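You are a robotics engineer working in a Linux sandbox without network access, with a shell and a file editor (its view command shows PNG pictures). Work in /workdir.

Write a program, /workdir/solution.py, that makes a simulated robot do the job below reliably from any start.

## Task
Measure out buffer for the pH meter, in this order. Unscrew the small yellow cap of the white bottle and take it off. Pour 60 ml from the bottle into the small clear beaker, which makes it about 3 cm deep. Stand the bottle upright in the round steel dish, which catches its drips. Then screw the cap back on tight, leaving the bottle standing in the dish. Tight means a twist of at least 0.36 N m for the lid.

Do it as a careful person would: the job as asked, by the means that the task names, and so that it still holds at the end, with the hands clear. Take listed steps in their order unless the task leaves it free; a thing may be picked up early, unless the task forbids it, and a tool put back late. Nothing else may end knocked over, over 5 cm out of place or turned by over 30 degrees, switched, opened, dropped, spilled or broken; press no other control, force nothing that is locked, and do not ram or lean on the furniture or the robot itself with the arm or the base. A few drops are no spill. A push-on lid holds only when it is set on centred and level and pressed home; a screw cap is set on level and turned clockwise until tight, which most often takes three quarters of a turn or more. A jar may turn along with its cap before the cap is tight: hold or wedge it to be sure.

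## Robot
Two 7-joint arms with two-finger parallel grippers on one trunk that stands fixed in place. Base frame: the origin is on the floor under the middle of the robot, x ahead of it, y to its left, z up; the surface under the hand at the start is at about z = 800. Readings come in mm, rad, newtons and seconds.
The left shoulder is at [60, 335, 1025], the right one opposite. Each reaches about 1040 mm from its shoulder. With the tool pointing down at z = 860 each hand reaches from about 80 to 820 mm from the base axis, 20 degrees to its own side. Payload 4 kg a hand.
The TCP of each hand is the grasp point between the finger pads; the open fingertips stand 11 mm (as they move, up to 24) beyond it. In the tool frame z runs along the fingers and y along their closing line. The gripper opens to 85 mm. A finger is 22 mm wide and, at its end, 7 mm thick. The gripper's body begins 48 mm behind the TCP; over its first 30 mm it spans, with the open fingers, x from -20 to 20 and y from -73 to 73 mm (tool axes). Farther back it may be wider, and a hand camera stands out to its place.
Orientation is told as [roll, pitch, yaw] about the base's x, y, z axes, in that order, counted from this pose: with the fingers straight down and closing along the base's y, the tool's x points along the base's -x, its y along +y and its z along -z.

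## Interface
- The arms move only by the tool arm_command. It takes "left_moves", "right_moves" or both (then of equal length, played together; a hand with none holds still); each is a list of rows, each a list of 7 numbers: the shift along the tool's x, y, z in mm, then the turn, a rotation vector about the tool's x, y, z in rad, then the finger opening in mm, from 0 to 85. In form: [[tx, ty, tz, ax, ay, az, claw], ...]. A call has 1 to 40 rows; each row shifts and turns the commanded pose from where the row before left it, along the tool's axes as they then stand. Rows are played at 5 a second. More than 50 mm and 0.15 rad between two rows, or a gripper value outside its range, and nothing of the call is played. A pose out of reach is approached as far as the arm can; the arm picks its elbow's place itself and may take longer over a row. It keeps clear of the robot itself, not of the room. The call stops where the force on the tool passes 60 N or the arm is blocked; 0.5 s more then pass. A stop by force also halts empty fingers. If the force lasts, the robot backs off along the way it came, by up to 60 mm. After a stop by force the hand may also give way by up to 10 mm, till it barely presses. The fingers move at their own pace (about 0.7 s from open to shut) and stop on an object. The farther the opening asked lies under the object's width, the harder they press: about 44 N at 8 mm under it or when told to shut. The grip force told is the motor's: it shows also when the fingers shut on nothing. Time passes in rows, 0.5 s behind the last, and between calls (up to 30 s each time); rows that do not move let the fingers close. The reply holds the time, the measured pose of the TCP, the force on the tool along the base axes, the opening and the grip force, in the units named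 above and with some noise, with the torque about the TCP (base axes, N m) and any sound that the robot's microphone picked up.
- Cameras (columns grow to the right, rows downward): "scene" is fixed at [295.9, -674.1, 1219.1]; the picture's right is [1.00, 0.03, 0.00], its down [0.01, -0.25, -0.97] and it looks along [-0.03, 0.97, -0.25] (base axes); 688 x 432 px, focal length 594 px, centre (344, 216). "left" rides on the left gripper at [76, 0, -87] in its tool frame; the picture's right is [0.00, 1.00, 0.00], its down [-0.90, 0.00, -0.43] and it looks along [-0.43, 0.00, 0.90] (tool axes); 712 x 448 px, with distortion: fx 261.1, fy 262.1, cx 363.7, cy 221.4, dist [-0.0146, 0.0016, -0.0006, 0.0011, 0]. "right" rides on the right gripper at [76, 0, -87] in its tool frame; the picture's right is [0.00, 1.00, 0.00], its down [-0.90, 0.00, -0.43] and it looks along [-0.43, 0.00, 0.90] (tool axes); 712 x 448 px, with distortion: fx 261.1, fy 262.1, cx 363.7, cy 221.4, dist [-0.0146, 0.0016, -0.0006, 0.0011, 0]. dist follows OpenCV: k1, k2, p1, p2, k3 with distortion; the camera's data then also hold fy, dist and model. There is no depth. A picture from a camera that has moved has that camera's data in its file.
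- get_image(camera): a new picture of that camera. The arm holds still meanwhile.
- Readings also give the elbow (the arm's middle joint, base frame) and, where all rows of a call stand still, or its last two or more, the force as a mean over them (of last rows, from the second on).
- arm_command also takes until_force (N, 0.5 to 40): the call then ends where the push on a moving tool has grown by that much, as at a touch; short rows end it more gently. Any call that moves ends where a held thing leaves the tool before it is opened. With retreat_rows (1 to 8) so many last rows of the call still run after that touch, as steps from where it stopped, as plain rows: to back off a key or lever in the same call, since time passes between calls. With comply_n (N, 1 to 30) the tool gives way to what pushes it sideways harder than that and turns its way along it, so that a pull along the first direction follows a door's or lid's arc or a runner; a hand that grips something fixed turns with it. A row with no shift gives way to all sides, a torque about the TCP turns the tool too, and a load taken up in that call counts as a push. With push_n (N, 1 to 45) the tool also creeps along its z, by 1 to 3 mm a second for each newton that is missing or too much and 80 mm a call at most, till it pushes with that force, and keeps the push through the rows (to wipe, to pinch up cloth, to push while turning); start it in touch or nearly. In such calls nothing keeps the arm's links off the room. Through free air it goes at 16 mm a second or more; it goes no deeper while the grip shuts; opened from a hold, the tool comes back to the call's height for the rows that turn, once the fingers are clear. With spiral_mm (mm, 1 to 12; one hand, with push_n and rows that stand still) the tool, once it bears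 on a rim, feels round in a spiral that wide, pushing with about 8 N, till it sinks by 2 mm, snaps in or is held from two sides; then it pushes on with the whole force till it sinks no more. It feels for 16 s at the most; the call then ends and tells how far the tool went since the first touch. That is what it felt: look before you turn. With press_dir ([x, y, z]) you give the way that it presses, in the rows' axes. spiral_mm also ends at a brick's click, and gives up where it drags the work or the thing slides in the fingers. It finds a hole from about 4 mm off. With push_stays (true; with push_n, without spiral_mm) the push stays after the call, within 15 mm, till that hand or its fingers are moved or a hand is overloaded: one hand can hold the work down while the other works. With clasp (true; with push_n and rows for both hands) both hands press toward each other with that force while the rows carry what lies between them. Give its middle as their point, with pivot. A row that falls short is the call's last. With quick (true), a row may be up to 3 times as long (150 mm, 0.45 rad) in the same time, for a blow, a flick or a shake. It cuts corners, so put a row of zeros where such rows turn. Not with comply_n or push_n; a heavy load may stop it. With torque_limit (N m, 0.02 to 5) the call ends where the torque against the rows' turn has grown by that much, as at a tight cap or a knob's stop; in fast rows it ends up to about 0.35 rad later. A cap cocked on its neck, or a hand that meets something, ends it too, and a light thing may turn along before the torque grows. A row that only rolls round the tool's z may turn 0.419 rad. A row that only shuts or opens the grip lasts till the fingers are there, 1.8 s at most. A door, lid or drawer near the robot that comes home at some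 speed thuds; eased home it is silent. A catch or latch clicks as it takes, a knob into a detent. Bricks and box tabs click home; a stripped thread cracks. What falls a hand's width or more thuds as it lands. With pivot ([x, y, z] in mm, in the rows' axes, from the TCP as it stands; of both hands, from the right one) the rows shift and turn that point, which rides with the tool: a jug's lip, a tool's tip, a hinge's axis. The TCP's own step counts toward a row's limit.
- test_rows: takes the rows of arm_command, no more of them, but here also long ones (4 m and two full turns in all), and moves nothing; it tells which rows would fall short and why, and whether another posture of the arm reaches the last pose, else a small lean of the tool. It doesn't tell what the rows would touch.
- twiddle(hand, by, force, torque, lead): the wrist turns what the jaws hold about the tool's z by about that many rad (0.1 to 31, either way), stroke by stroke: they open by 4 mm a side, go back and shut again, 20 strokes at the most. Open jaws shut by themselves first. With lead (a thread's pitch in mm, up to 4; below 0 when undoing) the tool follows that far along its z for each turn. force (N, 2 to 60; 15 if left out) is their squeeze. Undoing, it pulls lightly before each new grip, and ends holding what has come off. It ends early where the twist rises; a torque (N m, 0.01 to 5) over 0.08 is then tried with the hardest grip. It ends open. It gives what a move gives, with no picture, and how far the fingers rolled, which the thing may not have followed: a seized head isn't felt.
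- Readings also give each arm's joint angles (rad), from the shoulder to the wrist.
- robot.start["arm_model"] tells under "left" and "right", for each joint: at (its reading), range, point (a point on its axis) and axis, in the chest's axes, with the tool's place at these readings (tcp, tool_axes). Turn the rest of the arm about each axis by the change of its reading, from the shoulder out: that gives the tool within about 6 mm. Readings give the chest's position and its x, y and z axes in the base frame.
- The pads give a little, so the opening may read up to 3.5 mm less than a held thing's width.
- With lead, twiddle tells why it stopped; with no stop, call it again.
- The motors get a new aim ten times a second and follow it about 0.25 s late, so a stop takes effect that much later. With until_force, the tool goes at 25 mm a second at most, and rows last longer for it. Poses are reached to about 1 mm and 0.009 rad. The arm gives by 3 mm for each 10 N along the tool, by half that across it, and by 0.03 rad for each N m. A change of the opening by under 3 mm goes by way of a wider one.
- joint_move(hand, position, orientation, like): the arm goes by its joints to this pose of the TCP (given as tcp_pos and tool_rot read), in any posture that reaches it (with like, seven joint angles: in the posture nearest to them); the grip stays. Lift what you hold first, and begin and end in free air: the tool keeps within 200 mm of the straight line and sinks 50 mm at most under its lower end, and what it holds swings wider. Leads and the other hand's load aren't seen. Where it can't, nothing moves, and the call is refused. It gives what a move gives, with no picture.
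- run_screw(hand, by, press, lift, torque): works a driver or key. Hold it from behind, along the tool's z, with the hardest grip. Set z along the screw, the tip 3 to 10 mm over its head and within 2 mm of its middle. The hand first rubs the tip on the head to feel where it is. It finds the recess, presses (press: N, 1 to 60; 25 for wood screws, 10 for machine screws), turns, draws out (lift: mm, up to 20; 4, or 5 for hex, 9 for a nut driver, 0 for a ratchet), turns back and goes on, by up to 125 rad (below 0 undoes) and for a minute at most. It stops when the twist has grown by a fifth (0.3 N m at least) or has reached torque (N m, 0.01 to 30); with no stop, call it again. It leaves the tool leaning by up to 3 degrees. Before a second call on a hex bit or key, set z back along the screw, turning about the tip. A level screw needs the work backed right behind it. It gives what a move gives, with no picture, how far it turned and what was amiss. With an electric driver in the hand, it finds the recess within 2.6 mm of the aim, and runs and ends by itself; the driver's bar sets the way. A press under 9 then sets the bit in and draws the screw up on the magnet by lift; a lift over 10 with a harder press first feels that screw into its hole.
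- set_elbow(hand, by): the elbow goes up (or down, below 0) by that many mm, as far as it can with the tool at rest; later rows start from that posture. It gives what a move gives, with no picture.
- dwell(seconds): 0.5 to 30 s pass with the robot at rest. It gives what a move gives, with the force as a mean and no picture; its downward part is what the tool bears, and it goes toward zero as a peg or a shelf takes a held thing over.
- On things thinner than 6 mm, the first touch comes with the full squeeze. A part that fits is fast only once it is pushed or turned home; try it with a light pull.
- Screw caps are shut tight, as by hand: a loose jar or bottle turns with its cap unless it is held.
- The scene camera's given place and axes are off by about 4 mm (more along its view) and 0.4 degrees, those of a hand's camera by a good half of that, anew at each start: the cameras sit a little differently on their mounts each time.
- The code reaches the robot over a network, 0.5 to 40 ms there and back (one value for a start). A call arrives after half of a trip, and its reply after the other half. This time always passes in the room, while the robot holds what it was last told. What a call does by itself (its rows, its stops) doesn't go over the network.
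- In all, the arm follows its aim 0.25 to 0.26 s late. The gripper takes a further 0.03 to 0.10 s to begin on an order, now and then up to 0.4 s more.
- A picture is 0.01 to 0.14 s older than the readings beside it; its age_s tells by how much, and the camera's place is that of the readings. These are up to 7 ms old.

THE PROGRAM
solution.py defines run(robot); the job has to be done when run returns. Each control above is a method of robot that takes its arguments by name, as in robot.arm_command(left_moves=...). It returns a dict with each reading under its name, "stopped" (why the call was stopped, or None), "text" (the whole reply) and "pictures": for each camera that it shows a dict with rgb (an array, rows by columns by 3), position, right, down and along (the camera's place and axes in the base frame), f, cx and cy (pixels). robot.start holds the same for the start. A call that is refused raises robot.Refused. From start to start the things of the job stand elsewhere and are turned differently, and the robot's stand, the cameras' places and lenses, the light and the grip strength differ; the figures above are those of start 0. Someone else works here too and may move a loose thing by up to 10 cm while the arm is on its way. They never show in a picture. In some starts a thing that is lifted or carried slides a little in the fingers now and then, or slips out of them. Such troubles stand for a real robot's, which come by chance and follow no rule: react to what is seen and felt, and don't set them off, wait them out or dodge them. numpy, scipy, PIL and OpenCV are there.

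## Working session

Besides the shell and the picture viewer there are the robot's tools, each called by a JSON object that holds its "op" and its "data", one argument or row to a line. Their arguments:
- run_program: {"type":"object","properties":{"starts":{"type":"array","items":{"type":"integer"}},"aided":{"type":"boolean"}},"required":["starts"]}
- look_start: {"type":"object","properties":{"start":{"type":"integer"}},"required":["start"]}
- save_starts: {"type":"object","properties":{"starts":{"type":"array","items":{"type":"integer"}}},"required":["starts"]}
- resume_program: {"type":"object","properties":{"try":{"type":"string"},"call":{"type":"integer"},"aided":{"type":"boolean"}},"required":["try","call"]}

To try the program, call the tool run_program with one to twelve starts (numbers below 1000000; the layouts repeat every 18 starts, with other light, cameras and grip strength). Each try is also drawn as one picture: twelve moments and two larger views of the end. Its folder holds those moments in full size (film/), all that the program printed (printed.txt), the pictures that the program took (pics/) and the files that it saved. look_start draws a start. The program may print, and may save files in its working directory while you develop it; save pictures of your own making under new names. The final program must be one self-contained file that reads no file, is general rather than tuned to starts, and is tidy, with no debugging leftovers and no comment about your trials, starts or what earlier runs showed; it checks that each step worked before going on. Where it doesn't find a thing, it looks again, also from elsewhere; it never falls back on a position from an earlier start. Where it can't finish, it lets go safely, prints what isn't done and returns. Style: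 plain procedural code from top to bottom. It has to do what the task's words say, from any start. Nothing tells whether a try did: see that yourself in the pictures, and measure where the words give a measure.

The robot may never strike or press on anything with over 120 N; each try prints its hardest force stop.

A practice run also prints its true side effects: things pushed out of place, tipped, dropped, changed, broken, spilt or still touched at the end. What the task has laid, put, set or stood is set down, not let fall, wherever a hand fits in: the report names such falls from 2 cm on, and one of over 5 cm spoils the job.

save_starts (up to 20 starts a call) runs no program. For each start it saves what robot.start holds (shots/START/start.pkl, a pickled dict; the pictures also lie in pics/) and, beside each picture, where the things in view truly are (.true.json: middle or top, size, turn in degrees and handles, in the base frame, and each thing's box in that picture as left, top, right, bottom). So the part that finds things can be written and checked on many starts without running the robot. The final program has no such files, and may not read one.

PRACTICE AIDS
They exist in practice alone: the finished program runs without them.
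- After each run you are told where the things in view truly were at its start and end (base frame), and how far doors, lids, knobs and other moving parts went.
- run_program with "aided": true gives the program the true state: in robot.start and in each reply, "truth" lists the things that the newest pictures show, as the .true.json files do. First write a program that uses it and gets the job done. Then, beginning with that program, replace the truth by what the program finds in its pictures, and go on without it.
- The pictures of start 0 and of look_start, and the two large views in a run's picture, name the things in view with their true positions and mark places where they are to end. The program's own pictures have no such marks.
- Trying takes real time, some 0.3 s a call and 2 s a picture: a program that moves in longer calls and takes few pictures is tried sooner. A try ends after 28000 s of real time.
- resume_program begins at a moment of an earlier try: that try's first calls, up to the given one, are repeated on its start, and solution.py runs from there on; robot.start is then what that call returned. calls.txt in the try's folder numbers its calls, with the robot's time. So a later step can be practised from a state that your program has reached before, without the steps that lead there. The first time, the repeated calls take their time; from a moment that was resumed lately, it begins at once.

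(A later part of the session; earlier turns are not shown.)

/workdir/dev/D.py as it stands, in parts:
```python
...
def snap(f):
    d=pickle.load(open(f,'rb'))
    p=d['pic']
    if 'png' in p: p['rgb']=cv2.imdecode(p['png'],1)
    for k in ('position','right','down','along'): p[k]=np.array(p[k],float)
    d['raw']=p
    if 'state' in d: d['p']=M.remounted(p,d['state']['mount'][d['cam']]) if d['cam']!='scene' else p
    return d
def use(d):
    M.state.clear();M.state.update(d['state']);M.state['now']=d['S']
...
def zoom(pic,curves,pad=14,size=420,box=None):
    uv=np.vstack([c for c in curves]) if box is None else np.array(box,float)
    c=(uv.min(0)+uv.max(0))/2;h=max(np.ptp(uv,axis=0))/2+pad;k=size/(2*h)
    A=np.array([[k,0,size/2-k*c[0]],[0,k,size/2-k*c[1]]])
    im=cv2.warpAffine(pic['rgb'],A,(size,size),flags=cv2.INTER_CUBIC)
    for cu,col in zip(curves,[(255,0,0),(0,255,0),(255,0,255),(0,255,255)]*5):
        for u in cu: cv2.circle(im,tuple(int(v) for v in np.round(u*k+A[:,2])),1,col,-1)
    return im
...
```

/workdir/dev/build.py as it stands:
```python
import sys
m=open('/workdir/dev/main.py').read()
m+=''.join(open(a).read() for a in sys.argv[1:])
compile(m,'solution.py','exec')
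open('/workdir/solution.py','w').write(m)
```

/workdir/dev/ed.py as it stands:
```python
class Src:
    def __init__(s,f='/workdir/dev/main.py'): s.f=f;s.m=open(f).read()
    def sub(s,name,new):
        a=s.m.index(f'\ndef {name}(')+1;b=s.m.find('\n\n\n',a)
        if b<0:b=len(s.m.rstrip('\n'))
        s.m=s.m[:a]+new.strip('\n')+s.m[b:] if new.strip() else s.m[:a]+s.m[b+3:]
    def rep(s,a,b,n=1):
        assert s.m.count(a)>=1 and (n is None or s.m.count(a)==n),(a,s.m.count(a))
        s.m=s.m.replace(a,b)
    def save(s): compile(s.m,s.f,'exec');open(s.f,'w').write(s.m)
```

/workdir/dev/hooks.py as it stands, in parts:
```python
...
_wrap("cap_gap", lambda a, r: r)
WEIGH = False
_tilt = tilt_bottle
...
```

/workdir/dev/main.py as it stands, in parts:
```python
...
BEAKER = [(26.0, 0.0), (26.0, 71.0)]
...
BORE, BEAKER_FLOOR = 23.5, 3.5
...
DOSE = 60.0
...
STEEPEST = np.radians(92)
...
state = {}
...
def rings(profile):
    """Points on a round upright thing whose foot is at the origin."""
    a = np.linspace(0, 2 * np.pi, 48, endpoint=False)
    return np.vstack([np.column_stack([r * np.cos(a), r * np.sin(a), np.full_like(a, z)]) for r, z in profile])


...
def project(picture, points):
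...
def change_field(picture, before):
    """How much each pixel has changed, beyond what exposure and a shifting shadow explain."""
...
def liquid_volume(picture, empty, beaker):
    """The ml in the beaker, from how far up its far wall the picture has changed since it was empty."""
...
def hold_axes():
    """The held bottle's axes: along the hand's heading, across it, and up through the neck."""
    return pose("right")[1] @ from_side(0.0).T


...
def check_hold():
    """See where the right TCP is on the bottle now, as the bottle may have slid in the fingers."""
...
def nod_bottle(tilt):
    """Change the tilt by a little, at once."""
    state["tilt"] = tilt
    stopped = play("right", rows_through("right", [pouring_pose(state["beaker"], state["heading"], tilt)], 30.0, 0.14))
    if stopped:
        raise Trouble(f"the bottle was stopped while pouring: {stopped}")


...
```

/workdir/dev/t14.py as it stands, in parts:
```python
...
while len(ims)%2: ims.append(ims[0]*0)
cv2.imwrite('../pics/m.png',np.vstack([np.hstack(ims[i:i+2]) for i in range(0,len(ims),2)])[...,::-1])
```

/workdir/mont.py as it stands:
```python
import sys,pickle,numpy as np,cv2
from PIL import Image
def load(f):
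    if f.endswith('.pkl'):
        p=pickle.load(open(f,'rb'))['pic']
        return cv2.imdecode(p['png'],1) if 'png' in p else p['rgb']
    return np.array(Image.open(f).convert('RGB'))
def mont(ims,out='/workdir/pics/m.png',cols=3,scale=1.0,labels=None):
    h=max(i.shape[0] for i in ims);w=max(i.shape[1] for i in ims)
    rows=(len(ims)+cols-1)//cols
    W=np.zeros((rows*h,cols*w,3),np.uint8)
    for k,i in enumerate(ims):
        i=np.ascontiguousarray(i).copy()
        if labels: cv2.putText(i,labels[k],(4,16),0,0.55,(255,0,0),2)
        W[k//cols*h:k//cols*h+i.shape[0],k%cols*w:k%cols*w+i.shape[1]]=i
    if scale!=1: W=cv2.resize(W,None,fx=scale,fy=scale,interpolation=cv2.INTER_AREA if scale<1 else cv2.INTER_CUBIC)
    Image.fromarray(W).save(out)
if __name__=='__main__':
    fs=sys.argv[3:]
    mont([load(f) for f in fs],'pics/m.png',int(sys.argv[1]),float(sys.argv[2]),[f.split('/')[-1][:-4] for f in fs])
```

{"op": "run_program", "data": {
  "starts": [108,127,146,165,184,203]
}}

```text
start 108: the program ran to its end; ended at 208 s after 146 calls; force stops 0; side effects: none; picture: runs/017_start108/film.png
truly, at the start (base frame, mm): buffer bottle middle [310.0, -81.0, 894.0], turned 93.0 degrees; beaker middle [500.0, -23.0, 835.0], turned 68.0 degrees; catch dish middle [418.0, 197.0, 823.0], turned 122.0 degrees; lid middle [310.0, -81.0, 983.0], turned 93.0 degrees; shoulder pad middle [640.0, 213.0, 806.0]; shoulder pad middle [640.0, 23.0, 806.0]; brass eyelet middle [600.0, -220.0, 802.0], turned 90.0 degrees; brass eyelet middle [600.0, -130.0, 802.0], turned 90.0 degrees; leather tab middle [590.0, -330.0, 802.0], turned -90.0 degrees; brass eyelet middle [630.0, -175.0, 802.0], turned 90.0 degrees; leather tab middle [660.0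, -330.0, 802.0], turned -90.0 degrees; needle detector sense dial middle [809.0, 89.0, 872.0], turned to 0.0 degrees (shut 0.0, open 60.0)
truly, at the end (base frame, mm): buffer bottle middle [417.0, 196.0, 898.0], turned 87.0 degrees; beaker middle [500.0, -23.0, 835.0], turned 68.0 degrees; catch dish middle [418.0, 197.0, 823.0], turned 122.0 degrees; lid middle [416.0, 196.0, 987.0], turned 27.0 degrees; shoulder pad middle [640.0, 23.0, 806.0]; shoulder pad middle [640.0, 213.0, 806.0]; needle detector sense dial middle [809.0, 89.0, 872.0], turned to 0.0 degrees (shut 0.0, open 60.0); shade card middle [630.0, 410.0, 802.0], turned -90.0 degrees
truly, parts that move: needle detector sense dial turns from 0 (shut) to 60 (open) degrees: 0 at the start, 0 to 0 on the way, 0 at the end; needle detector power switch turns from -7 (shut) to 7 (open) degrees: -7 at the start, -7 to -7 on the way, -7 at the end
Done: about 61 ml poured, and the bottle stands capped in the dish

start 127: the program ran to its end; ended at 228 s after 143 calls; force stops 0; side effects: none; picture: runs/017_start127/film.png
truly, at the start (base frame, mm): buffer bottle middle [485.0, 203.0, 894.0], turned 14.0 degrees; beaker middle [527.0, 15.0, 835.0], turned 44.0 degrees; catch dish middle [391.0, 467.0, 823.0], turned 81.0 degrees; lid middle [485.0, 203.0, 983.0], turned 14.0 degrees; shade card middle [630.0, 460.0, 802.0], turned -90.0 degrees; calibration tile middle [620.0, 590.0, 806.0], turned 90.0 degrees
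truly, at the end (base frame, mm): buffer bottle middle [391.0, 469.0, 898.0], turned 11.0 degrees; beaker middle [527.0, 15.0, 835.0], turned 44.0 degrees; catch dish middle [391.0, 467.0, 823.0], turned 81.0 degrees; lid middle [391.0, 469.0, 987.0], turned -21.0 degrees; shade card middle [630.0, 460.0, 802.0], turned -90.0 degrees; shoulder pad middle [640.0, 263.0, 806.0]; calibration tile middle [620.0, 590.0, 806.0], turned 90.0 degrees
truly, parts that move: needle detector sense dial turns from 0 (shut) to 60 (open) degrees: 0 at the start, 0 to 0 on the way, 0 at the end; needle detector power switch turns from -7 (shut) to 7 (open) degrees: -7 at the start, -7 to -7 on the way, -7 at the end; colour meter power switch turns from -7 (shut) to 7 (open) degrees: -7 at the start, -7 to -7 on the way, -7 at the end; plating gauge power switch turns from -7 (shut) to 7 (open) degrees: -7 at the start, -7 to -7 on the way, -7 at the end; bag sealer seconds dial turns from 0 (shut) to 120 (open) degrees: 0 at the start, 0 to 0 on the way, 0 at the end; colour meter read button slides from 0 (shut) to 3 (open) mm: -0 at the start, -0 to -0 on the way, -0 at the end
Done: about 64 ml poured, and the bottle stands capped in the dish

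start 146: the program ran to its end; ended at 235 s after 155 calls; force stops 0; side effects: none; picture: runs/017_start146/film.png
truly, at the start (base frame, mm): buffer bottle middle [340.0, -261.0, 894.0], turned 25.0 degrees; beaker middle [559.0, -156.0, 835.0], turned 98.0 degrees; catch dish middle [365.0, 52.0, 823.0], turned 82.0 degrees; lid middle [340.0, -261.0, 983.0], turned 25.0 degrees; shoulder pad middle [640.0, -27.0, 806.0]; shoulder pad middle [640.0, 163.0, 806.0]; needle detector sense dial middle [809.0, 38.0, 872.0], turned to 0.0 degrees (shut 0.0, open 60.0); brass eyelet middle [600.0, -180.0, 802.0], turned 90.0 degrees; leather tab middle [590.0, -380.0, 802.0], turned -90.0 degrees; tread block middle [630.0, -510.0, 806.0], turned -87.0 degrees; tread block middle [630.0, -600.0, 806.0], turned -95.0 degrees; brass eyelet middle [630.0, -225.0, 802.0], turned 90.0 degrees; leather tab middle [660.0, -380.0, 802.0], turned -90.0 degrees; needle detector power switch middle [817.0, 243.0, 867.0], turned to -7.0 degrees (shut -7.0, open 7.0); brass eyelet middle [600.0, -270.0, 802.0], turned 90.0 degrees; eyelet press ram middle [820.0, -270.0, 937.0], slid to -0.0 (shut 0.0, open 42.0)
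truly, at the end (base frame, mm): buffer bottle middle [363.0, 53.0, 898.0], turned 42.0 degrees; beaker middle [559.0, -156.0, 835.0], turned 98.0 degrees; catch dish middle [365.0, 52.0, 823.0], turned 82.0 degrees; lid middle [363.0, 53.0, 988.0], turned -30.0 degrees; shoulder pad middle [640.0, -27.0, 806.0]; brass eyelet middle [600.0, -180.0, 802.0], turned 90.0 degrees; brass eyelet middle [630.0, -225.0, 802.0], turned 90.0 degrees; shoulder pad middle [640.0, 163.0, 806.0]; brass eyelet middle [600.0, -270.0, 802.0], turned 90.0 degrees
truly, parts that move: needle detector sense dial turns from 0 (shut) to 60 (open) degrees: 0 at the start, 0 to 0 on the way, 0 at the end; needle detector power switch turns from -7 (shut) to 7 (open) degrees: -7 at the start, -7 to -7 on the way, -7 at the end; eyelet press ram slides from 0 (shut) to 42 (open) mm: -0 at the start, -0 to -0 on the way, -0 at the end; eyelet press lever turns from 0 (shut) to 70 (open) degrees: -0 at the start, -0 to -0 on the way, -0 at the end
Done: about 60 ml poured, and the bottle stands capped in the dish

start 165: the program ran to its end; ended at 209 s after 143 calls; force stops 0; side effects: none; picture: runs/017_start165/film.png
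truly, at the start (base frame, mm): buffer bottle middle [500.0, -74.0, 894.0], turned -28.0 degrees; beaker middle [508.0, -248.0, 835.0], turned 172.0 degrees; catch dish middle [448.0, 295.0, 823.0], turned 62.0 degrees; lid middle [500.0, -74.0, 983.0], turned -28.0 degrees; brass eyelet middle [650.0, -220.0, 802.0], turned 90.0 degrees; brass eyelet middle [650.0, -130.0, 802.0], turned 90.0 degrees; brass eyelet middle [680.0, -175.0, 802.0], turned 90.0 degrees; leather tab middle [640.0, -330.0, 802.0], turned -90.0 degrees; shoulder pad middle [690.0, 213.0, 806.0]
truly, at the end (base frame, mm): buffer bottle middle [449.0, 298.0, 898.0], turned -18.0 degrees; beaker middle [508.0, -248.0, 835.0], turned 172.0 degrees; catch dish middle [448.0, 295.0, 823.0], turned 62.0 degrees; lid middle [449.0, 298.0, 987.0], turned -25.0 degrees; shoulder pad middle [690.0, 213.0, 806.0]; shoulder pad middle [690.0, 23.0, 806.0]; shade card middle [680.0, 410.0, 802.0], turned -90.0 degrees; needle detector power switch middle [867.0, 294.0, 867.0], turned to -7.0 degrees (shut -7.0, open 7.0)
truly, parts that move: needle detector sense dial turns from 0 (shut) to 60 (open) degrees: 0 at the start, 0 to 0 on the way, 0 at the end; eyelet press ram slides from 0 (shut) to 42 (open) mm: -0 at the start, -0 to -0 on the way, -0 at the end; needle detector power switch turns from -7 (shut) to 7 (open) degrees: -7 at the start, -7 to -7 on the way, -7 at the end
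Done: about 65 ml poured, and the bottle stands capped in the dish

start 184: the program ran to its end; ended at 236 s after 144 calls; force stops 0; side effects: none; picture: runs/017_start184/film.png
truly, at the start (base frame, mm): buffer bottle middle [475.0, 89.0, 894.0], turned 134.0 degrees; beaker middle [304.0, -48.0, 835.0], turned -23.0 degrees; catch dish middle [323.0, 466.0, 823.0], turned 92.0 degrees; lid middle [475.0, 89.0, 983.0], turned 134.0 degrees; brass eyelet middle [600.0, -80.0, 802.0], turned 90.0 degrees; brass eyelet middle [600.0, -170.0, 802.0], turned 90.0 degrees; shoulder pad middle [640.0, 73.0, 806.0]; brass eyelet middle [630.0, -125.0, 802.0], turned 90.0 degrees
truly, at the end (base frame, mm): buffer bottle middle [320.0, 465.0, 898.0], turned 144.0 degrees; beaker middle [304.0, -48.0, 835.0], turned -23.0 degrees; catch dish middle [323.0, 466.0, 823.0], turned 92.0 degrees; lid middle [320.0, 465.0, 988.0], turned 123.0 degrees; shade card middle [630.0, 460.0, 802.0], turned -90.0 degrees; shoulder pad middle [640.0, 263.0, 806.0]; calibration tile middle [620.0, 590.0, 806.0], turned 90.0 degrees
truly, parts that move: needle detector sense dial turns from 0 (shut) to 60 (open) degrees: 0 at the start, 0 to 0 on the way, 0 at the end; needle detector power switch turns from -7 (shut) to 7 (open) degrees: -7 at the start, -7 to -7 on the way, -7 at the end; eyelet press ram slides from 0 (shut) to 42 (open) mm: -0 at the start, -0 to -0 on the way, -0 at the end; colour meter read button slides from 0 (shut) to 3 (open) mm: -0 at the start, -0 to -0 on the way, -0 at the end; colour meter power switch turns from -7 (shut) to 7 (open) degrees: -7 at the start, -7 to -7 on the way, -7 at the end; plating gauge power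 switch turns from -7 (shut) to 7 (open) degrees: -7 at the start, -7 to -7 on the way, -7 at the end
Done: about 59 ml poured, and the bottle stands capped in the dish

start 203: the program ran to its end; ended at 213 s after 142 calls; force stops 0; side effects: none; picture: runs/017_start203/film.png
truly, at the start (base frame, mm): buffer bottle middle [473.0, 28.0, 894.0], turned 172.0 degrees; beaker middle [497.0, -146.0, 835.0], turned 160.0 degrees; catch dish middle [330.0, 192.0, 823.0], turned -84.0 degrees; lid middle [473.0, 28.0, 983.0], turned 172.0 degrees
truly, at the end (base frame, mm): buffer bottle middle [329.0, 190.0, 898.0], turned -164.0 degrees; beaker middle [497.0, -146.0, 835.0], turned 160.0 degrees; catch dish middle [330.0, 192.0, 823.0], turned -84.0 degrees; lid middle [330.0, 190.0, 988.0], turned 127.0 degrees; brass eyelet middle [600.0, 70.0, 802.0], turned 90.0 degrees; brass eyelet middle [600.0, -20.0, 802.0], turned 90.0 degrees; brass eyelet middle [630.0, 25.0, 802.0], turned 90.0 degrees; shoulder pad middle [640.0, 223.0, 806.0]; leather tab middle [590.0, -130.0, 802.0], turned -90.0 degrees
truly, parts that move: hardness tester head slides from 0 (shut) to 70 (open) mm: 68.9 at the start, 68.9 to 68.9 on the way, 68.9 at the end; eyelet press ram slides from 0 (shut) to 42 (open) mm: -0 at the start, -0 to -0 on the way, -0 at the end; needle detector sense dial turns from 0 (shut) to 60 (open) degrees: 0 at the start, 0 to 0 on the way, 0 at the end; needle detector power switch turns from -7 (shut) to 7 (open) degrees: -7 at the start, -7 to -7 on the way, -7 at the end
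Done: about 58 ml poured, and the bottle stands capped in the dish
```

View /workdir/runs/017_start165/film.png

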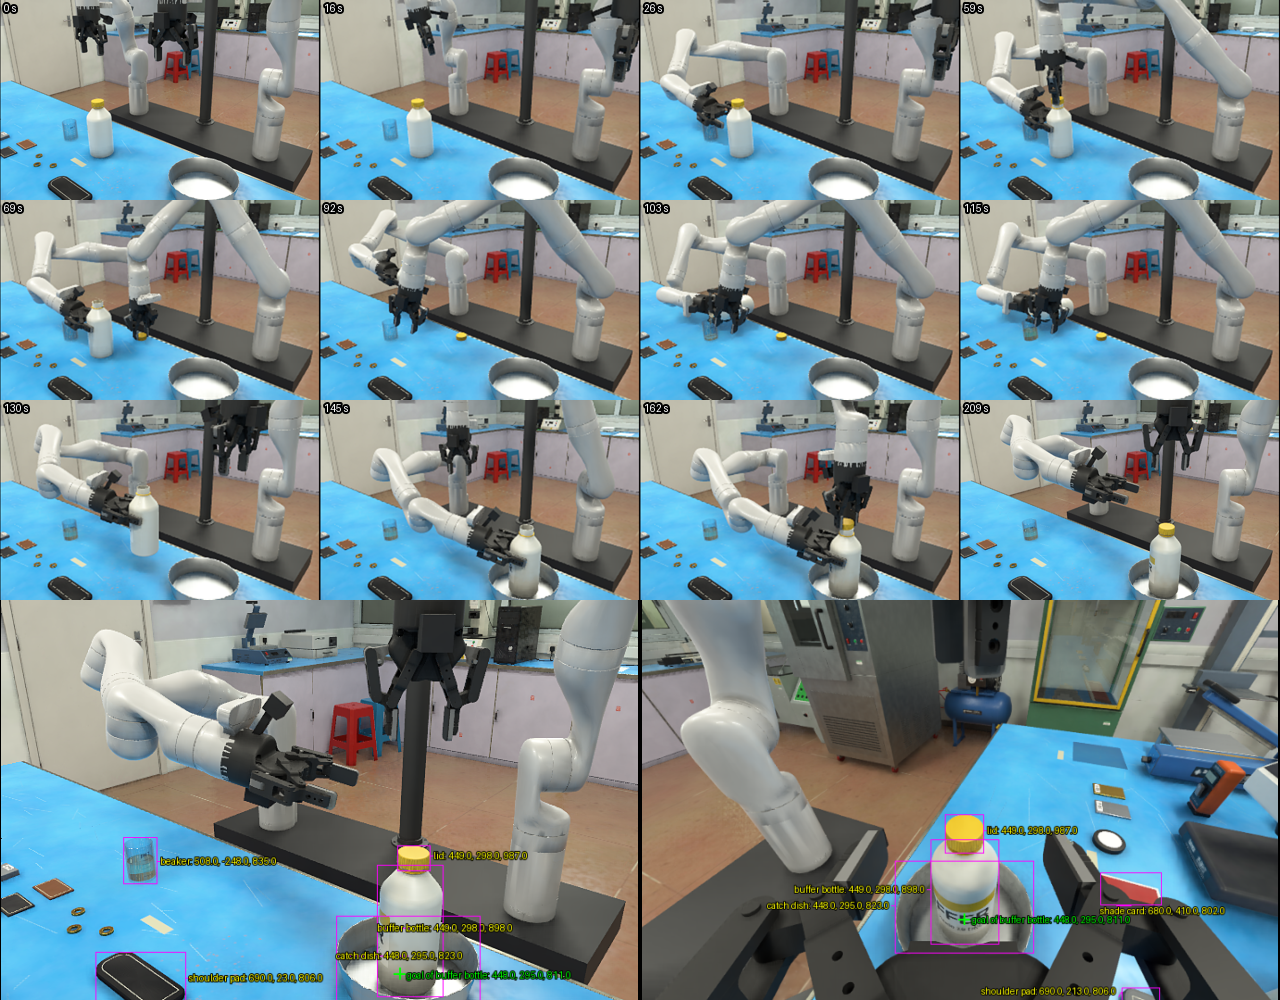

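```bash
cd /workdir && cat dev/t17.py dev/D.py; ls runs/017_start165/pics | head -80 | tr '\n' ' '; sed -n 55,100p runs/017_start165/calls.txt | tr '\n' ';'; ls runs | tr '\n' ' '
```

```text
from D import *
from main import *
for R in sys.argv[1:]:
    o=[];empty=None
    for f in sorted(glob.glob(f'../runs/{R}/s*_left.pkl')):
        d=snap(f);use(d)
        if 'get_ready_to_pour' in d['where']: empty=d['p']
        elif 'let_run' in d['where'] or d['where'][-2]=='pour' or 'pour' in d['where'][-3:]:
            t=np.degrees(np.arccos(hold_axes()[2,2]))
            if state['tilt']>np.radians(80.5) or 'let_run' not in d['where']:
                o.append(f"{d['S']['t']%100:.1f}|{np.degrees(state['tilt']):.1f}/{t:.2f}:{liquid_volume(d['p'],empty,state['beaker']):.0f}")
    print(R,' '.join(o))
import sys,pickle,glob,numpy as np,cv2
sys.path.insert(0,'/workdir');sys.path.insert(0,'/workdir/dev')
np.set_printoptions(precision=2,suppress=True,linewidth=200)
import main as M
from mont import mont
def snap(f):
    d=pickle.load(open(f,'rb'))
    p=d['pic']
    if 'png' in p: p['rgb']=cv2.imdecode(p['png'],1)
    for k in ('position','right','down','along'): p[k]=np.array(p[k],float)
    d['raw']=p
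    if 'state' in d: d['p']=M.remounted(p,d['state']['mount'][d['cam']]) if d['cam']!='scene' else p
    return d
def use(d):
    M.state.clear();M.state.update(d['state']);M.state['now']=d['S']
def true(d,name):
    t=d['true'].get(name)
    return None if t is None else np.array([*t['centre'][:2],t['foot_top_z'][0]],float)
def zoom(pic,curves,pad=14,size=420,box=None):
    uv=np.vstack([c for c in curves]) if box is None else np.array(box,float)
    c=(uv.min(0)+uv.max(0))/2;h=max(np.ptp(uv,axis=0))/2+pad;k=size/(2*h)
    A=np.array([[k,0,size/2-k*c[0]],[0,k,size/2-k*c[1]]])
    im=cv2.warpAffine(pic['rgb'],A,(size,size),flags=cv2.INTER_CUBIC)
    for cu,col in zip(curves,[(255,0,0),(0,255,0),(255,0,255),(0,255,255)]*5):
        for u in cu: cv2.circle(im,tuple(int(v) for v in np.round(u*k+A[:,2])),1,col,-1)
    return im
def out(pic,pts):
    mix,_=M.outline(pic,pts);return M.project(pic,mix@pts)
000_left.json 000_left.png 000_right.json 000_right.png 000_scene.json 000_scene.png 002_right.json 002_right.png 005_left.json 005_left.png 007_right.json 007_right.png 009_left.json 009_left.png 016_right.json 016_right.png 018_right.json 018_right.png 022_right.json 022_right.png 025_right.json 025_right.png 028_right.json 028_right.png 030_right.json 030_right.png 033_left.json 033_left.png 042_left.json 042_left.png 051_right.json 051_right.png 055_left.json 055_left.png 056_right.json 056_right.png 058_left.json 058_left.png 059_right.json 059_right.png 061_left.json 061_left.png 062_right.json 062_right.png 065_left.json 065_left.png 066_right.json 066_right.png 068_left.json 068_left.png 069_right.json 069_right.png 071_left.json 071_left.png 072_right.json 072_right.png 074_left.json 074_left.png 075_right.json 075_right.png 077_left.json 077_left.png 078_right.json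 078_right.png 080_left.json 080_left.png 081_right.json 081_right.png 084_left.json 084_left.png 086_left.json 086_left.png 088_left.json 088_left.png 090_left.json 090_left.png 092_left.json 092_left.png 095_left.json 095_left.png 55 97.9 s get_image;56 98.9 s arm_command;57 98.9 s get_image;58 99.0 s get_image;59 99.8 s arm_command;60 99.8 s get_image;61 99.9 s get_image;62 100.7 s arm_command;63 100.7 s get_image;64 100.8 s get_image;65 101.6 s arm_command;66 101.6 s get_image;67 101.7 s get_image;68 102.5 s arm_command;69 102.5 s get_image;70 102.6 s get_image;71 103.4 s arm_command;72 103.4 s get_image;73 104.5 s dwell;74 104.5 s get_image;75 105.7 s dwell;76 105.7 s get_image;77 106.8 s dwell;78 106.8 s get_image;79 107.9 s dwell;80 107.9 s get_image;81 109.1 s dwell;82 109.1 s get_image;83 110.2 s dwell;84 110.2 s get_image;85 110.3 s get_image;86 111.1 s arm_command;87 111.1 s get_image;88 111.9 s arm_command;89 113.4 s dwell;90 113.4 s get_image;91 113.5 s get_image;92 114.3 s arm_command;93 114.3 s get_image;94 115.1 s arm_command;95 116.6 s dwell;96 116.7 s get_image;97 121.1 s arm_command;98 123.0 s arm_command;99 125.9 s arm_command;100 125.9 s get_image;002_start5 003_start5 004_start5 005_start5 006_start5 007_start5 008_start5 009_start0 009_start1 009_start2 010_start0 010_start1 010_start2 011_start1 011_start3 011_start4 011_start6 012_start10 012_start11 012_start3 012_start7 012_start8 012_start9 013_start10 013_start12 013_start13 013_start14 013_start15 013_start16 013_start17 013_start8 014_start0 014_start14 014_start3 014_start9 015_start3 016_start3 016_start9 017_start108 017_start127 017_start146 017_start165 017_start184 017_start203 
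```

```bash
cd /workdir/dev && python3 t17.py 013_start8 013_start10 013_start12 013_start13 013_start14 013_start15 013_start16 013_start17 014_start0 014_start9 014_start14 016_start3 016_start9; cat ../runs/017_start165/pics/092_left.json | cut -c1-600
```

```text
013_start8 75.8|81.0/81.38:0 76.8|82.0/81.74:7 78.0|82.0/81.68:17 79.2|82.0/81.68:19 80.2|82.4/82.53:27 81.4|82.4/82.53:39 82.6|82.4/82.53:43 83.8|82.4/82.53:46 84.8|82.8/82.89:50 85.9|82.8/82.83:53 87.2|82.8/82.83:56 88.2|83.2/83.24:57 89.3|83.2/83.24:60 91.8|75.8/75.70:61
013_start10 66.1|81.0/80.87:2 67.1|82.0/81.90:10 68.2|82.0/81.90:20 69.4|82.0/81.90:29 70.6|82.0/81.90:32 71.5|82.4/82.44:39 72.7|82.4/82.46:45 73.8|82.4/82.46:48 75.0|82.4/82.46:53 76.2|82.4/82.46:58 78.6|75.0/75.09:58
013_start12 46.5|81.0/80.66:2 47.4|82.0/81.94:13 48.5|82.0/82.11:24 49.6|82.0/82.11:31 50.7|82.0/82.11:40 51.9|82.0/82.11:42 52.8|82.4/82.58:45 53.9|82.4/82.58:48 54.8|82.8/82.33:54 55.9|82.8/82.33:55 57.0|82.8/82.33:56 57.9|83.2/83.42:58 60.4|75.8/76.04:64
013_start13 73.6|81.0/81.29:0 74.5|82.0/81.75:8 75.6|82.0/81.75:16 76.5|82.4/82.50:22 77.6|82.4/82.50:32 78.8|82.4/82.50:39 79.9|82.4/82.50:44 81.0|82.4/82.50:44 81.9|82.8/82.78:46 83.1|82.8/82.78:50 84.1|83.2/83.00:57 86.6|75.8/76.01:59
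013_start14 67.1|81.0/81.01:0 68.0|82.0/82.33:9 69.1|82.0/82.33:23 70.3|82.0/82.33:31 71.4|82.0/82.33:41 72.6|82.0/82.33:44 73.7|82.0/82.33:47 74.6|82.4/82.33:47 75.8|82.4/82.33:56 78.7|75.0/74.86:58
013_start15 59.9|81.0/81.13:0 60.9|82.0/81.96:13 62.0|82.0/81.96:24 63.1|82.0/81.96:30 64.3|82.0/81.96:38 65.4|82.0/81.96:41 66.6|82.0/81.96:43 67.6|82.4/82.33:45 68.7|82.4/82.33:49 69.8|82.8/82.80:49 70.9|82.8/82.80:54 71.9|83.2/83.08:57 74.7|75.8/76.11:62
013_start16 87.1|81.0/81.01:0 87.9|82.0/81.76:5 89.1|82.0/81.71:12 90.0|82.4/82.52:20 91.1|82.4/82.52:27 92.2|82.4/82.52:36 93.4|82.4/82.52:41 94.5|82.4/82.52:45 95.4|82.8/82.87:46 96.5|82.8/82.87:50 97.4|83.2/83.24:52 98.6|83.2/83.24:56 99.7|83.2/83.24:62 2.1|75.8/75.72:64
013_start17 72.8|81.0/81.00:0 73.6|82.0/81.89:11 74.7|82.0/81.83:21 75.8|82.0/81.83:28 76.9|82.0/81.89:32 77.7|82.4/82.22:38 78.8|82.4/82.22:44 79.9|82.4/82.22:48 81.1|82.4/82.22:50 81.9|82.8/83.11:51 83.1|82.8/83.11:60 85.4|75.4/75.25:62
014_start0 12.7|81.0/80.85:0 13.5|82.0/82.02:11 14.6|82.0/82.02:23 15.8|82.0/82.02:28 16.8|82.0/82.02:31 17.7|82.4/82.42:37 18.8|82.4/82.61:41 19.9|82.4/82.59:47 21.0|82.4/82.59:52 22.0|82.4/82.59:56 24.8|75.0/75.16:60
014_start9 34.8|81.0/80.70:0 35.8|82.0/82.11:7 36.9|82.0/82.11:17 38.0|82.0/82.11:27 39.2|82.0/82.11:36 40.3|82.0/82.11:38 41.3|82.4/82.42:40 42.4|82.4/82.42:45 43.5|82.8/82.61:46 44.6|82.8/82.61:50 45.7|83.2/83.56:53 46.8|83.2/83.56:64 49.2|75.8/75.70:65
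014_start14 5.0|81.0/80.90:0 5.9|82.0/82.02:8 7.1|82.0/82.05:23 8.2|82.0/82.05:32 9.4|82.0/82.05:42 10.5|82.0/82.05:43 11.6|82.0/82.05:45 12.5|82.4/82.49:48 13.6|82.4/82.50:52 14.6|82.8/82.72:56 17.4|75.4/75.33:60
016_start3 3.6|81.0/80.79:0 4.6|82.0/82.29:12 5.7|82.0/82.34:19 6.6|82.4/82.28:27 7.7|82.4/82.26:32 8.9|82.4/82.26:36 9.8|82.8/82.91:42 11.0|82.8/82.91:49 12.1|82.8/82.91:54 13.3|82.8/82.91:57 15.9|75.4/75.32:62
016_start9 4.2|81.0/81.09:0 5.3|82.0/81.82:13 6.5|82.0/81.82:19 7.5|82.4/82.66:23 8.7|82.4/82.67:34 9.8|82.4/82.67:42 11.0|82.4/82.67:48 12.2|82.4/82.67:48 13.3|82.7/82.36:51 14.4|82.7/82.36:52 15.5|83.0/83.22:53 16.7|83.0/83.22:61 19.0|75.5/75.53:62
{"position": [454.9, -105.0, 996.5], "right": [-0.3196, 0.9116, -0.2587], "down": [0.8147, 0.4038, 0.4162], "along": [0.4839, -0.0777, -0.8716], "f": 261.1, "cx": 363.7, "cy": 221.4, "fy": 262.1, "dist": [-0.0146, 0.0016, -0.0006, 0.0011, 0], "model": "radial", "age_s": 0.022}
```

```bash
cd /workdir/dev && cat > t18.py <<'E'
from D import *
from main import *
R=sys.argv[1]; lo=float(sys.argv[2])
ims=[];fs=[];empty=None
for f in sorted(glob.glob(f'../runs/{R}/s*_left.pkl')):
    d=snap(f);use(d)
    if 'get_ready_to_pour' in d['where']: empty=d['p']
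    elif 'let_run' in d['where'] or d['where'][-2]=='pour' or 'pour' in d['where'][-3:]:
        v=liquid_volume(d['p'],empty,state['beaker'])
        if v<lo: continue
        p=d['p'];b=state['beaker'];dep=v*1000/np.pi/BORE**2
        box=project(p,rings(BEAKER)+b)
        top=project(p,rings([(BORE,dep+BEAKER_FLOOR)])+b)[::2]
        im=zoom(p,[],pad=4,size=330,box=box);cv2.putText(im,f'{v:.1f}',(5,20),0,0.6,(255,0,0),2);ims.append(im)
        fl=np.dstack([np.clip(change_field(p,empty)*120,0,255).astype(np.uint8)]*3)
        fs.append(zoom(dict(p,rgb=fl),[top],pad=4,size=330,box=box))
ims,fs=ims[-5:] if len(sys.argv)>3 else ims[:5],fs[-5:] if len(sys.argv)>3 else fs[:5]
cv2.imwrite('../pics/m.png',np.vstack([np.hstack(ims),np.hstack(fs)])[...,::-1])
E
python3 t18.py 013_start14 38
```

```text
(no output)
```

View /workdir/pics/m.png

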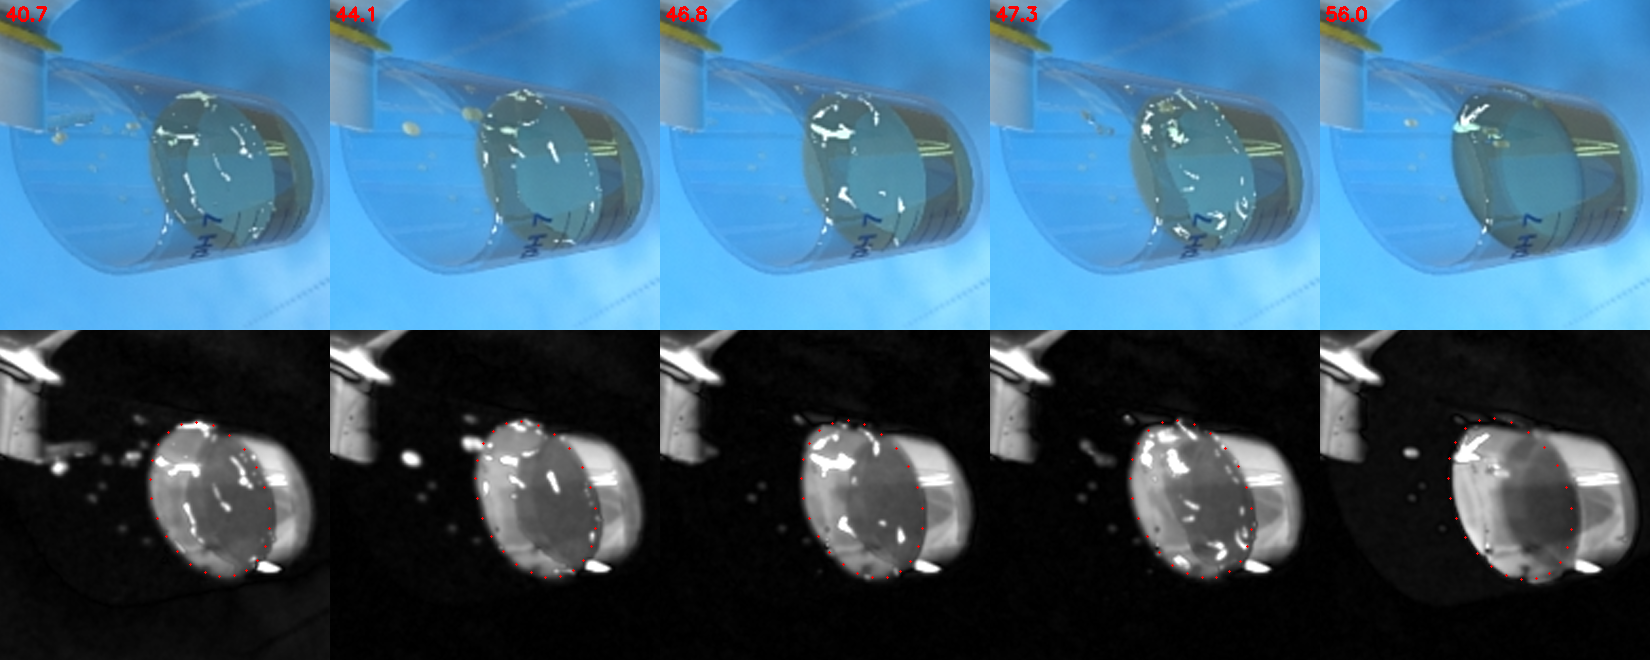

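```bash
cd /workdir/dev && cat > t19.py <<'E'
from D import *
from main import *
from scipy.optimize import least_squares
runs=[r for r in sys.argv[1:]]
data=[]
for R in runs:
    o=[];empty=None
    for f in sorted(glob.glob(f'../runs/{R}/s*_left.pkl')):
        d=snap(f);use(d)
        if 'get_ready_to_pour' in d['where']: empty=d['p']
        elif 'let_run' in d['where'] or 'pour' in d['where'][-3:]:
            o.append((d['S']['t'],d['p']['age_s'],np.degrees(np.arccos(hold_axes()[2,2])),liquid_volume(d['p'],empty,state['beaker']),'let_run' in d['where']))
    data.append(np.array(o,float))
pickle.dump(data,open('pours.pkl','wb'))
def sim(o,k,b,pw,lag,th0):
    ts=np.arange(o[0,0]-1,o[-1,0]+.1,0.02)
    kt=[ts[0]];kv=[o[0,2]]
    for i in range(1,len(o)):
        te=o[i,0]-(0 if o[i,4] else 1.5)
        kt+=[te-0.8+0.25,te-0.8+0.5];kv+=[o[i-1,2],o[i,2]]
    th=np.interp(ts,kt,kv);V=0;Vs=[]
    for x in th:
        V+=0.02*k*(max(b*(x-th0)-V,0)/20)**pw;Vs.append(V)
    return np.interp(o[:,0]-o[:,1]-lag,ts,Vs)
def res(p):
    return np.concatenate([sim(o,*p[:4],t)-o[:,3]+p[4]*(1-o[:,4]) for o,t in zip(data,p[5:])])
r=least_squares(res,[2.9,29,1.5,0.1,0]+[80]*len(data),diff_step=1e-3,x_scale=[.3,3,.1,.05,1]+[.1]*len(data))
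print(r.x,np.std(r.fun))
for R,o,t in zip(runs,data,r.x[5:]):
    m=sim(o,*r.x[:4],t);print(R,f'{m[-1]:.1f}',' '.join(f'{a:.0f}{b:+.0f}' for a,b in zip(m,o[:,3]-m) if a>1))
E
python3 t19.py 013_start8 013_start10 013_start12 013_start13 013_start14 013_start15 013_start16 013_start17 014_start0 014_start9 014_start14 016_start3 016_start9
```

```text
[ 5.49 22.54  1.15  0.21  1.43 80.03 79.72 79.63 80.03 79.76 79.7  80.15 79.66 79.8  79.92 79.6  79.97 80.  ] 1.5342127766098126
013_start8 62.9 1-1 9-2 17-0 23-4 27+0 36+3 41+2 45+1 48+2 52+1 55+1 57-0 61-2 63-2
013_start10 55.6 4-2 10-1 21-1 29-0 35-2 38+0 45-0 49-1 52+1 55+3 56+2
013_start12 63.5 4-2 9+4 21+3 31+1 37+3 42-1 46-1 51-3 54-0 55-1 57-0 58+0 63+0
013_start13 56.3 1-1 8-0 16-0 22-0 31+1 38+1 43+1 46-2 48-2 52-1 54+3 56+2
013_start14 53.3 2-2 10-1 23-0 34-3 40+1 45-1 48-1 50-3 52+4 53+4
013_start15 63.3 2-2 10+3 21+3 29+0 35+3 39+2 42+1 44+0 48+1 51-2 56-2 59-3 63-1
013_start16 61.4 5-0 14-2 20+0 29-2 35+0 40+0 44+2 46+0 50-0 53-0 57-1 60+1 61+2
013_start17 61.6 4-4 10+1 21-1 29-0 34-2 37+1 43+2 46+2 49+1 52-1 59+1 62+0
014_start0 56.2 2-2 8+3 20+3 29-1 34-2 38-1 43-2 49-1 52-0 54+2 56+4
014_start9 64.7 1-1 7-0 19-2 27-0 33+3 37+0 40+0 44+0 47-1 51-0 54-1 62+2 65+1
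014_start14 58.9 2-2 10-2 23-1 32-0 39+3 43+0 46-0 48-0 52-1 56+1 59+1
016_start3 58.4 7+5 20-1 28-0 34-2 39-3 42+0 49+0 53+0 57+0 58+3
016_start9 60.4 1-1 8+5 18+2 24-2 35-1 42+0 47+2 50-2 52-1 52-1 53-1 59+2 60+1
```

```bash
cd /workdir/dev && cat > t20.py <<'E'
import numpy as np,itertools
class W:
    def __init__(s,r):
        s.r=r;s.t=0;s.V=0;s.th0=r.normal(79.85,.25);s.k=5.5*r.uniform(.85,1.15);s.cmd=75;s.m=75;s.kt=[0];s.kv=[75];s.ht=[0];s.hv=[0];s.low=0
    def adv(s,dt):
        for _ in range(int(round(dt/.05))):
            s.t+=.05;x=np.interp(s.t,s.kt,s.kv);f=s.k*(max(22.5*(x-s.th0)-s.V,0)/20)**1.15
            s.V+=.05*f;s.ht.append(s.t);s.hv.append(s.V)
            if 0<f<1:s.low+=.05*f
    def nod(s,g):
        s.cmd+=g-s.m;new=s.cmd+s.r.normal(0,.14)
        s.kt+=[s.t+.25,s.t+.5];s.kv+=[s.m,new];s.m=new;s.adv(.8)
    def look(s,calm=False):
        age=s.r.uniform(.01,.14);v=np.interp(s.t-age-.21,s.ht,s.hv);t=s.t-age;s.adv(.15)
        return t,(v+1.4+s.r.normal(0,1) if calm else (v+s.r.normal(0,1.9) if v>3 else 0))
def old(w,**_):
    tilt=78;cur=75
    for _ in range(4):
        T=[];L=[]
        while 1:
            st=tilt!=cur
            if st:w.adv(.1);w.nod(tilt);cur=tilt
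            else:w.adv(1)
            t,l=w.look()
            if l<2 and not L:tilt+=1;continue
            T=T[-2:]+[t];L=L[-2:]+[l];f=(l-L[0])/max(T[-1]-T[0],.1)
            wait=(60-l)/max(f,2)-(w.t-t)-.4
            if wait<.6:w.adv(max(wait,0));break
            if not st and f<2+(60-l)/7:
                if l>57.5:break
                tilt+=np.interp(60-l,[6,20],[.25,.4])
        cur=tilt-7.4;w.nod(cur);w.adv(1.5);tilt+=.2
        if w.look(True)[1]>57:break
def new(w,pause=.3,win=2.5,f0=1.2,sl=9,step=.3,lag=.55,gap=1.5,back=.5,acc=57):
    tilt=78;cur=75
    for _ in range(4):
        T=[];L=[];last=w.t
        while 1:
            if tilt!=cur:w.adv(.1);w.nod(tilt);cur=tilt;last=w.t
            else:w.adv(pause)
            t,l=w.look()
            if l<2 and not L:tilt=w.m+1;continue
            T.append(t);L.append(l);Tt=np.array(T);k=Tt>t-win
            f,l=np.polyfit(Tt[k]-t,np.array(L)[k],1) if k.sum()>2 else (0,l)
            if l+max(f,0)*(w.t-t+lag+(pause+.15)/2)>60:break
            if w.t-last>gap and f<f0+(60-l)/sl:tilt=w.m+step
        tilt=w.m-back;cur=w.m-7.4;w.nod(cur);w.adv(1.5)
        if w.look(True)[1]>acc:break
def ev(p,n=500,**k):
    V=[];T=[];lo=[]
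    for i in range(n):
        w=W(np.random.default_rng(i));p(w,**k);w.adv(1);V.append(w.V);T.append(w.t);lo.append(w.low)
    V=np.array(V);print(p.__name__,k,f'mean {V.mean():.1f} sd {V.std():.2f} range {V.min():.1f} {V.max():.1f} time {np.mean(T):.0f} slow ml {np.mean(lo):.1f}')
ev(old)
ev(new)
for k in (dict(pause=1.0,win=3.6),dict(pause=.5,win=3),dict(win=3.5),dict(f0=.6),dict(f0=1.8),dict(f0=1.8,win=3.5),dict(gap=2.5,win=3.5),dict(step=.2),dict(pause=.1)):ev(new,**k)
E
python3 t20.py
```

```text
old {} mean 59.9 sd 2.35 range 54.3 67.9 time 20 slow ml 0.3
new {} mean 59.3 sd 2.05 range 54.5 67.2 time 23 slow ml 0.5
new {'pause': 1.0, 'win': 3.6} mean 59.5 sd 2.24 range 54.1 66.2 time 26 slow ml 1.5
new {'pause': 0.5, 'win': 3} mean 59.3 sd 2.08 range 54.2 65.3 time 25 slow ml 0.8
new {'win': 3.5} mean 59.5 sd 1.91 range 54.0 64.7 time 23 slow ml 0.5
new {'f0': 0.6} mean 58.8 sd 1.78 range 54.5 66.0 time 24 slow ml 0.7
new {'f0': 1.8} mean 59.5 sd 2.09 range 54.5 66.6 time 22 slow ml 0.4
new {'f0': 1.8, 'win': 3.5} mean 59.9 sd 2.10 range 55.1 65.9 time 22 slow ml 0.3
new {'gap': 2.5, 'win': 3.5} mean 59.4 sd 1.76 range 54.1 65.0 time 25 slow ml 1.3
new {'step': 0.2} mean 59.1 sd 1.87 range 54.5 66.3 time 26 slow ml 1.2
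new {'pause': 0.1} mean 59.2 sd 1.83 range 54.0 64.6 time 23 slow ml 0.5
```

```bash
cd /workdir/dev && sed -i '/^ev(old)/,$d' t20.py && cat > t21.py <<'E'
from t20 import *
def kf(w,tau=3.7,spare=8,q=4,lag=.55,acc=56.5,pause=1.0,cap=.5,back=.5,jolt=0):
    tilt=78;cur=75;poured=0;tj=w.r.uniform(6,16)
    for _ in range(4):
        x=None;th=w.m
        while 1:
            if tilt!=cur:w.adv(.1);w.nod(tilt);cur=tilt
            else:w.adv(pause)
            if jolt and w.t>tj:w.th0-=jolt;tj=1e9
            t,l=w.look()
            if l<2 and x is None:tilt=w.m+1;continue
            if x is None:
                x=np.array([l,0. if poured else 40.]);P=np.diag([4.,200])
            else:
                keep=np.exp(-(t-t0)/tau) if x[1]>0 else 1;F=np.array([[1,1-keep],[0,keep]])
                x=F@x;P=F@P@F.T+np.diag([0,q*(t-t0)])
                g=P[:,0]/(P[0,0]+4);x=x+g*(l-x[0]);P=P-np.outer(g,P[0])
                x[1]+=22.5*(w.m-th)
            t0=t;th=w.m
            r=60-max(x[0],l-3)
            wait=-tau*np.log(1-r/max(x[1],r+1,1))-lag-(w.t-t)
            if wait<pause:w.adv(max(wait,0));break
            if x[1]<r+spare/2:tilt=w.m+min((r+spare-x[1])/22.5,cap)
        tilt=w.m-back;cur=w.m-7.4;w.nod(cur);w.adv(1.5)
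        poured=w.look(True)[1]
        if poured>acc:break
ev(kf)
for k in (dict(spare=12),dict(spare=6),dict(q=1),dict(q=12),dict(pause=.5),dict(tau=3),dict(tau=4.5),dict(acc=62),dict(acc=62,back=1),dict(jolt=1),dict(jolt=-1),dict(jolt=-2,q=12),dict(jolt=1,q=12),dict(jolt=1,pause=.5)):ev(kf,n=300,**k)
E
python3 t21.py
```

```text
kf {} mean 59.0 sd 1.72 range 54.1 67.1 time 16 slow ml 0.2
kf {'spare': 12} mean 58.8 sd 1.61 range 54.2 65.3 time 15 slow ml 0.1
kf {'spare': 6} mean 59.1 sd 1.55 range 54.9 64.0 time 17 slow ml 0.2
kf {'q': 1} mean 58.7 sd 1.52 range 54.1 64.0 time 16 slow ml 0.2
kf {'q': 12} mean 59.1 sd 1.82 range 54.1 64.9 time 16 slow ml 0.1
kf {'pause': 0.5} mean 59.0 sd 1.34 range 55.8 64.6 time 16 slow ml 0.1
kf {'tau': 3} mean 59.6 sd 1.54 range 54.6 64.8 time 15 slow ml 0.1
kf {'tau': 4.5} mean 58.7 sd 1.71 range 54.5 66.4 time 18 slow ml 0.2
kf {'acc': 62} mean 60.9 sd 1.78 range 57.7 72.1 time 23 slow ml 0.4
kf {'acc': 62, 'back': 1} mean 59.3 sd 1.58 range 55.4 66.1 time 25 slow ml 0.3
kf {'jolt': 1} mean 62.2 sd 3.99 range 54.1 71.0 time 15 slow ml 0.1
kf {'jolt': -1} mean 58.6 sd 1.77 range 53.2 63.9 time 18 slow ml 0.4
kf {'jolt': -2, 'q': 12} mean 58.7 sd 1.86 range 53.2 63.7 time 19 slow ml 0.3
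kf {'jolt': 1, 'q': 12} mean 61.9 sd 3.82 range 54.1 71.2 time 15 slow ml 0.1
kf {'jolt': 1, 'pause': 0.5} mean 62.0 sd 3.40 range 55.8 71.8 time 15 slow ml 0.1
```

```bash
cd /workdir/dev && sed -i '/^ev(kf)/,$d' t21.py && cat >> t21.py <<'E'
for k in (dict(),dict(lag=.3),dict(spare=10),dict(back=.8),dict(acc=62,back=.8),dict(jolt=1)):ev(kf,n=400,**{**dict(pause=.3,q=3,tau=3.5,lag=.45),**k})
E
python3 t21.py
cp main.py main_017.py && python3 - <<'E'
from ed import Src
s=Src()
s.rep("""STOP_LAG = 0.4
""","""DRAIN_TIME, ML_PER_RAD = 3.5, 1300.0
GLANCE, STOP_LAG = 0.3, 0.45
""")
s.rep('''def held_foot():
''','''def held_tilt():
    return np.arccos(hold_axes()[2, 2])


def held_foot():
''')
s.sub("let_run",'''def track_flow(belief, doubt, seconds, level):
    """Kalman step for the ml in the beaker and the ml above the bottle's lip, which drain into it."""
    keep = np.exp(-seconds / DRAIN_TIME) if belief[1] > 0 else 1.0
    drain = np.array([[1, 1 - keep], [0, keep]])
    belief, doubt = drain @ belief, drain @ doubt @ drain.T + np.diag([0, 3 * seconds])
    gain = doubt[:, 0] / (doubt[0, 0] + 4)
    return belief + gain * np.clip(level - belief[0], -8, 8), doubt - np.outer(gain, doubt[0])


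def let_run(empty, tilt):
    """Keep a little more above the lip than is missing and tip back as the dose is reached; returns the last tilt."""
    belief, doubt, last_seen = None, np.diag([4.0, 200.0]), 0.0
    while tilt < STEEPEST:
        last_tilt = held_tilt()
        if tilt != state["tilt"]:
            check_hold()
            nod_bottle(tilt)
        else:
            time.sleep(GLANCE)
        picture = look("left")
        seen, clock = state["now"]["t"] - picture["age_s"], time.process_time() - picture["age_s"]
        level = liquid_volume(picture, empty, state["beaker"])
        if belief is not None:
            belief, doubt = track_flow(belief, doubt, seen - last_seen, level)
            belief[1] += ML_PER_RAD * (held_tilt() - last_tilt)
        elif level > 2:
            belief = np.array([level, 0.0 if state["poured"] else 35.0])
        else:
            tilt += np.radians(1.0)
            continue
        last_seen, state["poured"] = seen, max(belief[0], level - 3)
        missing, coming = DOSE - state["poured"], belief[1]
        wait = -DRAIN_TIME * np.log(1 - missing / max(coming, missing + 1, 1))
        wait -= time.process_time() - clock + STOP_LAG
        if wait < GLANCE:
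            time.sleep(max(wait, 0.0))
            break
        if coming < missing + 4:
            tilt = held_tilt() + min((missing + 9 - coming) / ML_PER_RAD, np.radians(0.5))
    nod_bottle(tilt - 0.13)
    return tilt
''')
s.rep("""        tilt = let_run(empty, tilt) + np.radians(0.2)
""","""        tilt = let_run(empty, tilt) - np.radians(0.7)
""")
s.rep("""        if state["poured"] > DOSE - 3:
""","""        if state["poured"] > DOSE - 3.5:
""")
s.save()
E
cat > pour_only.py <<'E'

# ---- practice only: stop after the pour
_tf = track_flow
def track_flow(*a):
    r = _tf(*a)
    print(f"({r[0][0]:.0f}+{r[0][1]:.0f})", end=" ")
    return r
def close_bottle():
    pass
def leave_bottle():
    pass
def let_go():
    pass
E
cd .. && sed 's/^WEIGH = False/WEIGH = True/' dev/hooks.py > dev/hooks_w.py && python3 dev/build.py dev/hooks_w.py dev/pour_only.py && sed -n '/^def track_flow/,/^def stand_in_dish/p' dev/main.py | head -20
```

```text
kf {'pause': 0.3, 'q': 3, 'tau': 3.5, 'lag': 0.45} mean 59.6 sd 1.15 range 56.5 63.8 time 15 slow ml 0.1
kf {'pause': 0.3, 'q': 3, 'tau': 3.5, 'lag': 0.3} mean 60.0 sd 1.14 range 56.9 65.1 time 16 slow ml 0.1
kf {'pause': 0.3, 'q': 3, 'tau': 3.5, 'lag': 0.45, 'spare': 10} mean 59.6 sd 1.24 range 56.5 63.8 time 15 slow ml 0.1
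kf {'pause': 0.3, 'q': 3, 'tau': 3.5, 'lag': 0.45, 'back': 0.8} mean 59.6 sd 1.15 range 56.5 63.8 time 15 slow ml 0.1
kf {'pause': 0.3, 'q': 3, 'tau': 3.5, 'lag': 0.45, 'acc': 62, 'back': 0.8} mean 60.1 sd 1.21 range 57.4 64.5 time 23 slow ml 0.3
kf {'pause': 0.3, 'q': 3, 'tau': 3.5, 'lag': 0.45, 'jolt': 1} mean 62.4 sd 3.21 range 56.5 70.1 time 15 slow ml 0.1
def track_flow(belief, doubt, seconds, level):
    """Kalman step for the ml in the beaker and the ml above the bottle's lip, which drain into it."""
    keep = np.exp(-seconds / DRAIN_TIME) if belief[1] > 0 else 1.0
    drain = np.array([[1, 1 - keep], [0, keep]])
    belief, doubt = drain @ belief, drain @ doubt @ drain.T + np.diag([0, 3 * seconds])
    gain = doubt[:, 0] / (doubt[0, 0] + 4)
    return belief + gain * np.clip(level - belief[0], -8, 8), doubt - np.outer(gain, doubt[0])


def let_run(empty, tilt):
    """Keep a little more above the lip than is missing and tip back as the dose is reached; returns the last tilt."""
    belief, doubt, last_seen = None, np.diag([4.0, 200.0]), 0.0
    while tilt < STEEPEST:
        last_tilt = held_tilt()
        if tilt != state["tilt"]:
            check_hold()
            nod_bottle(tilt)
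        else:
            time.sleep(GLANCE)
        picture = look("left")
```

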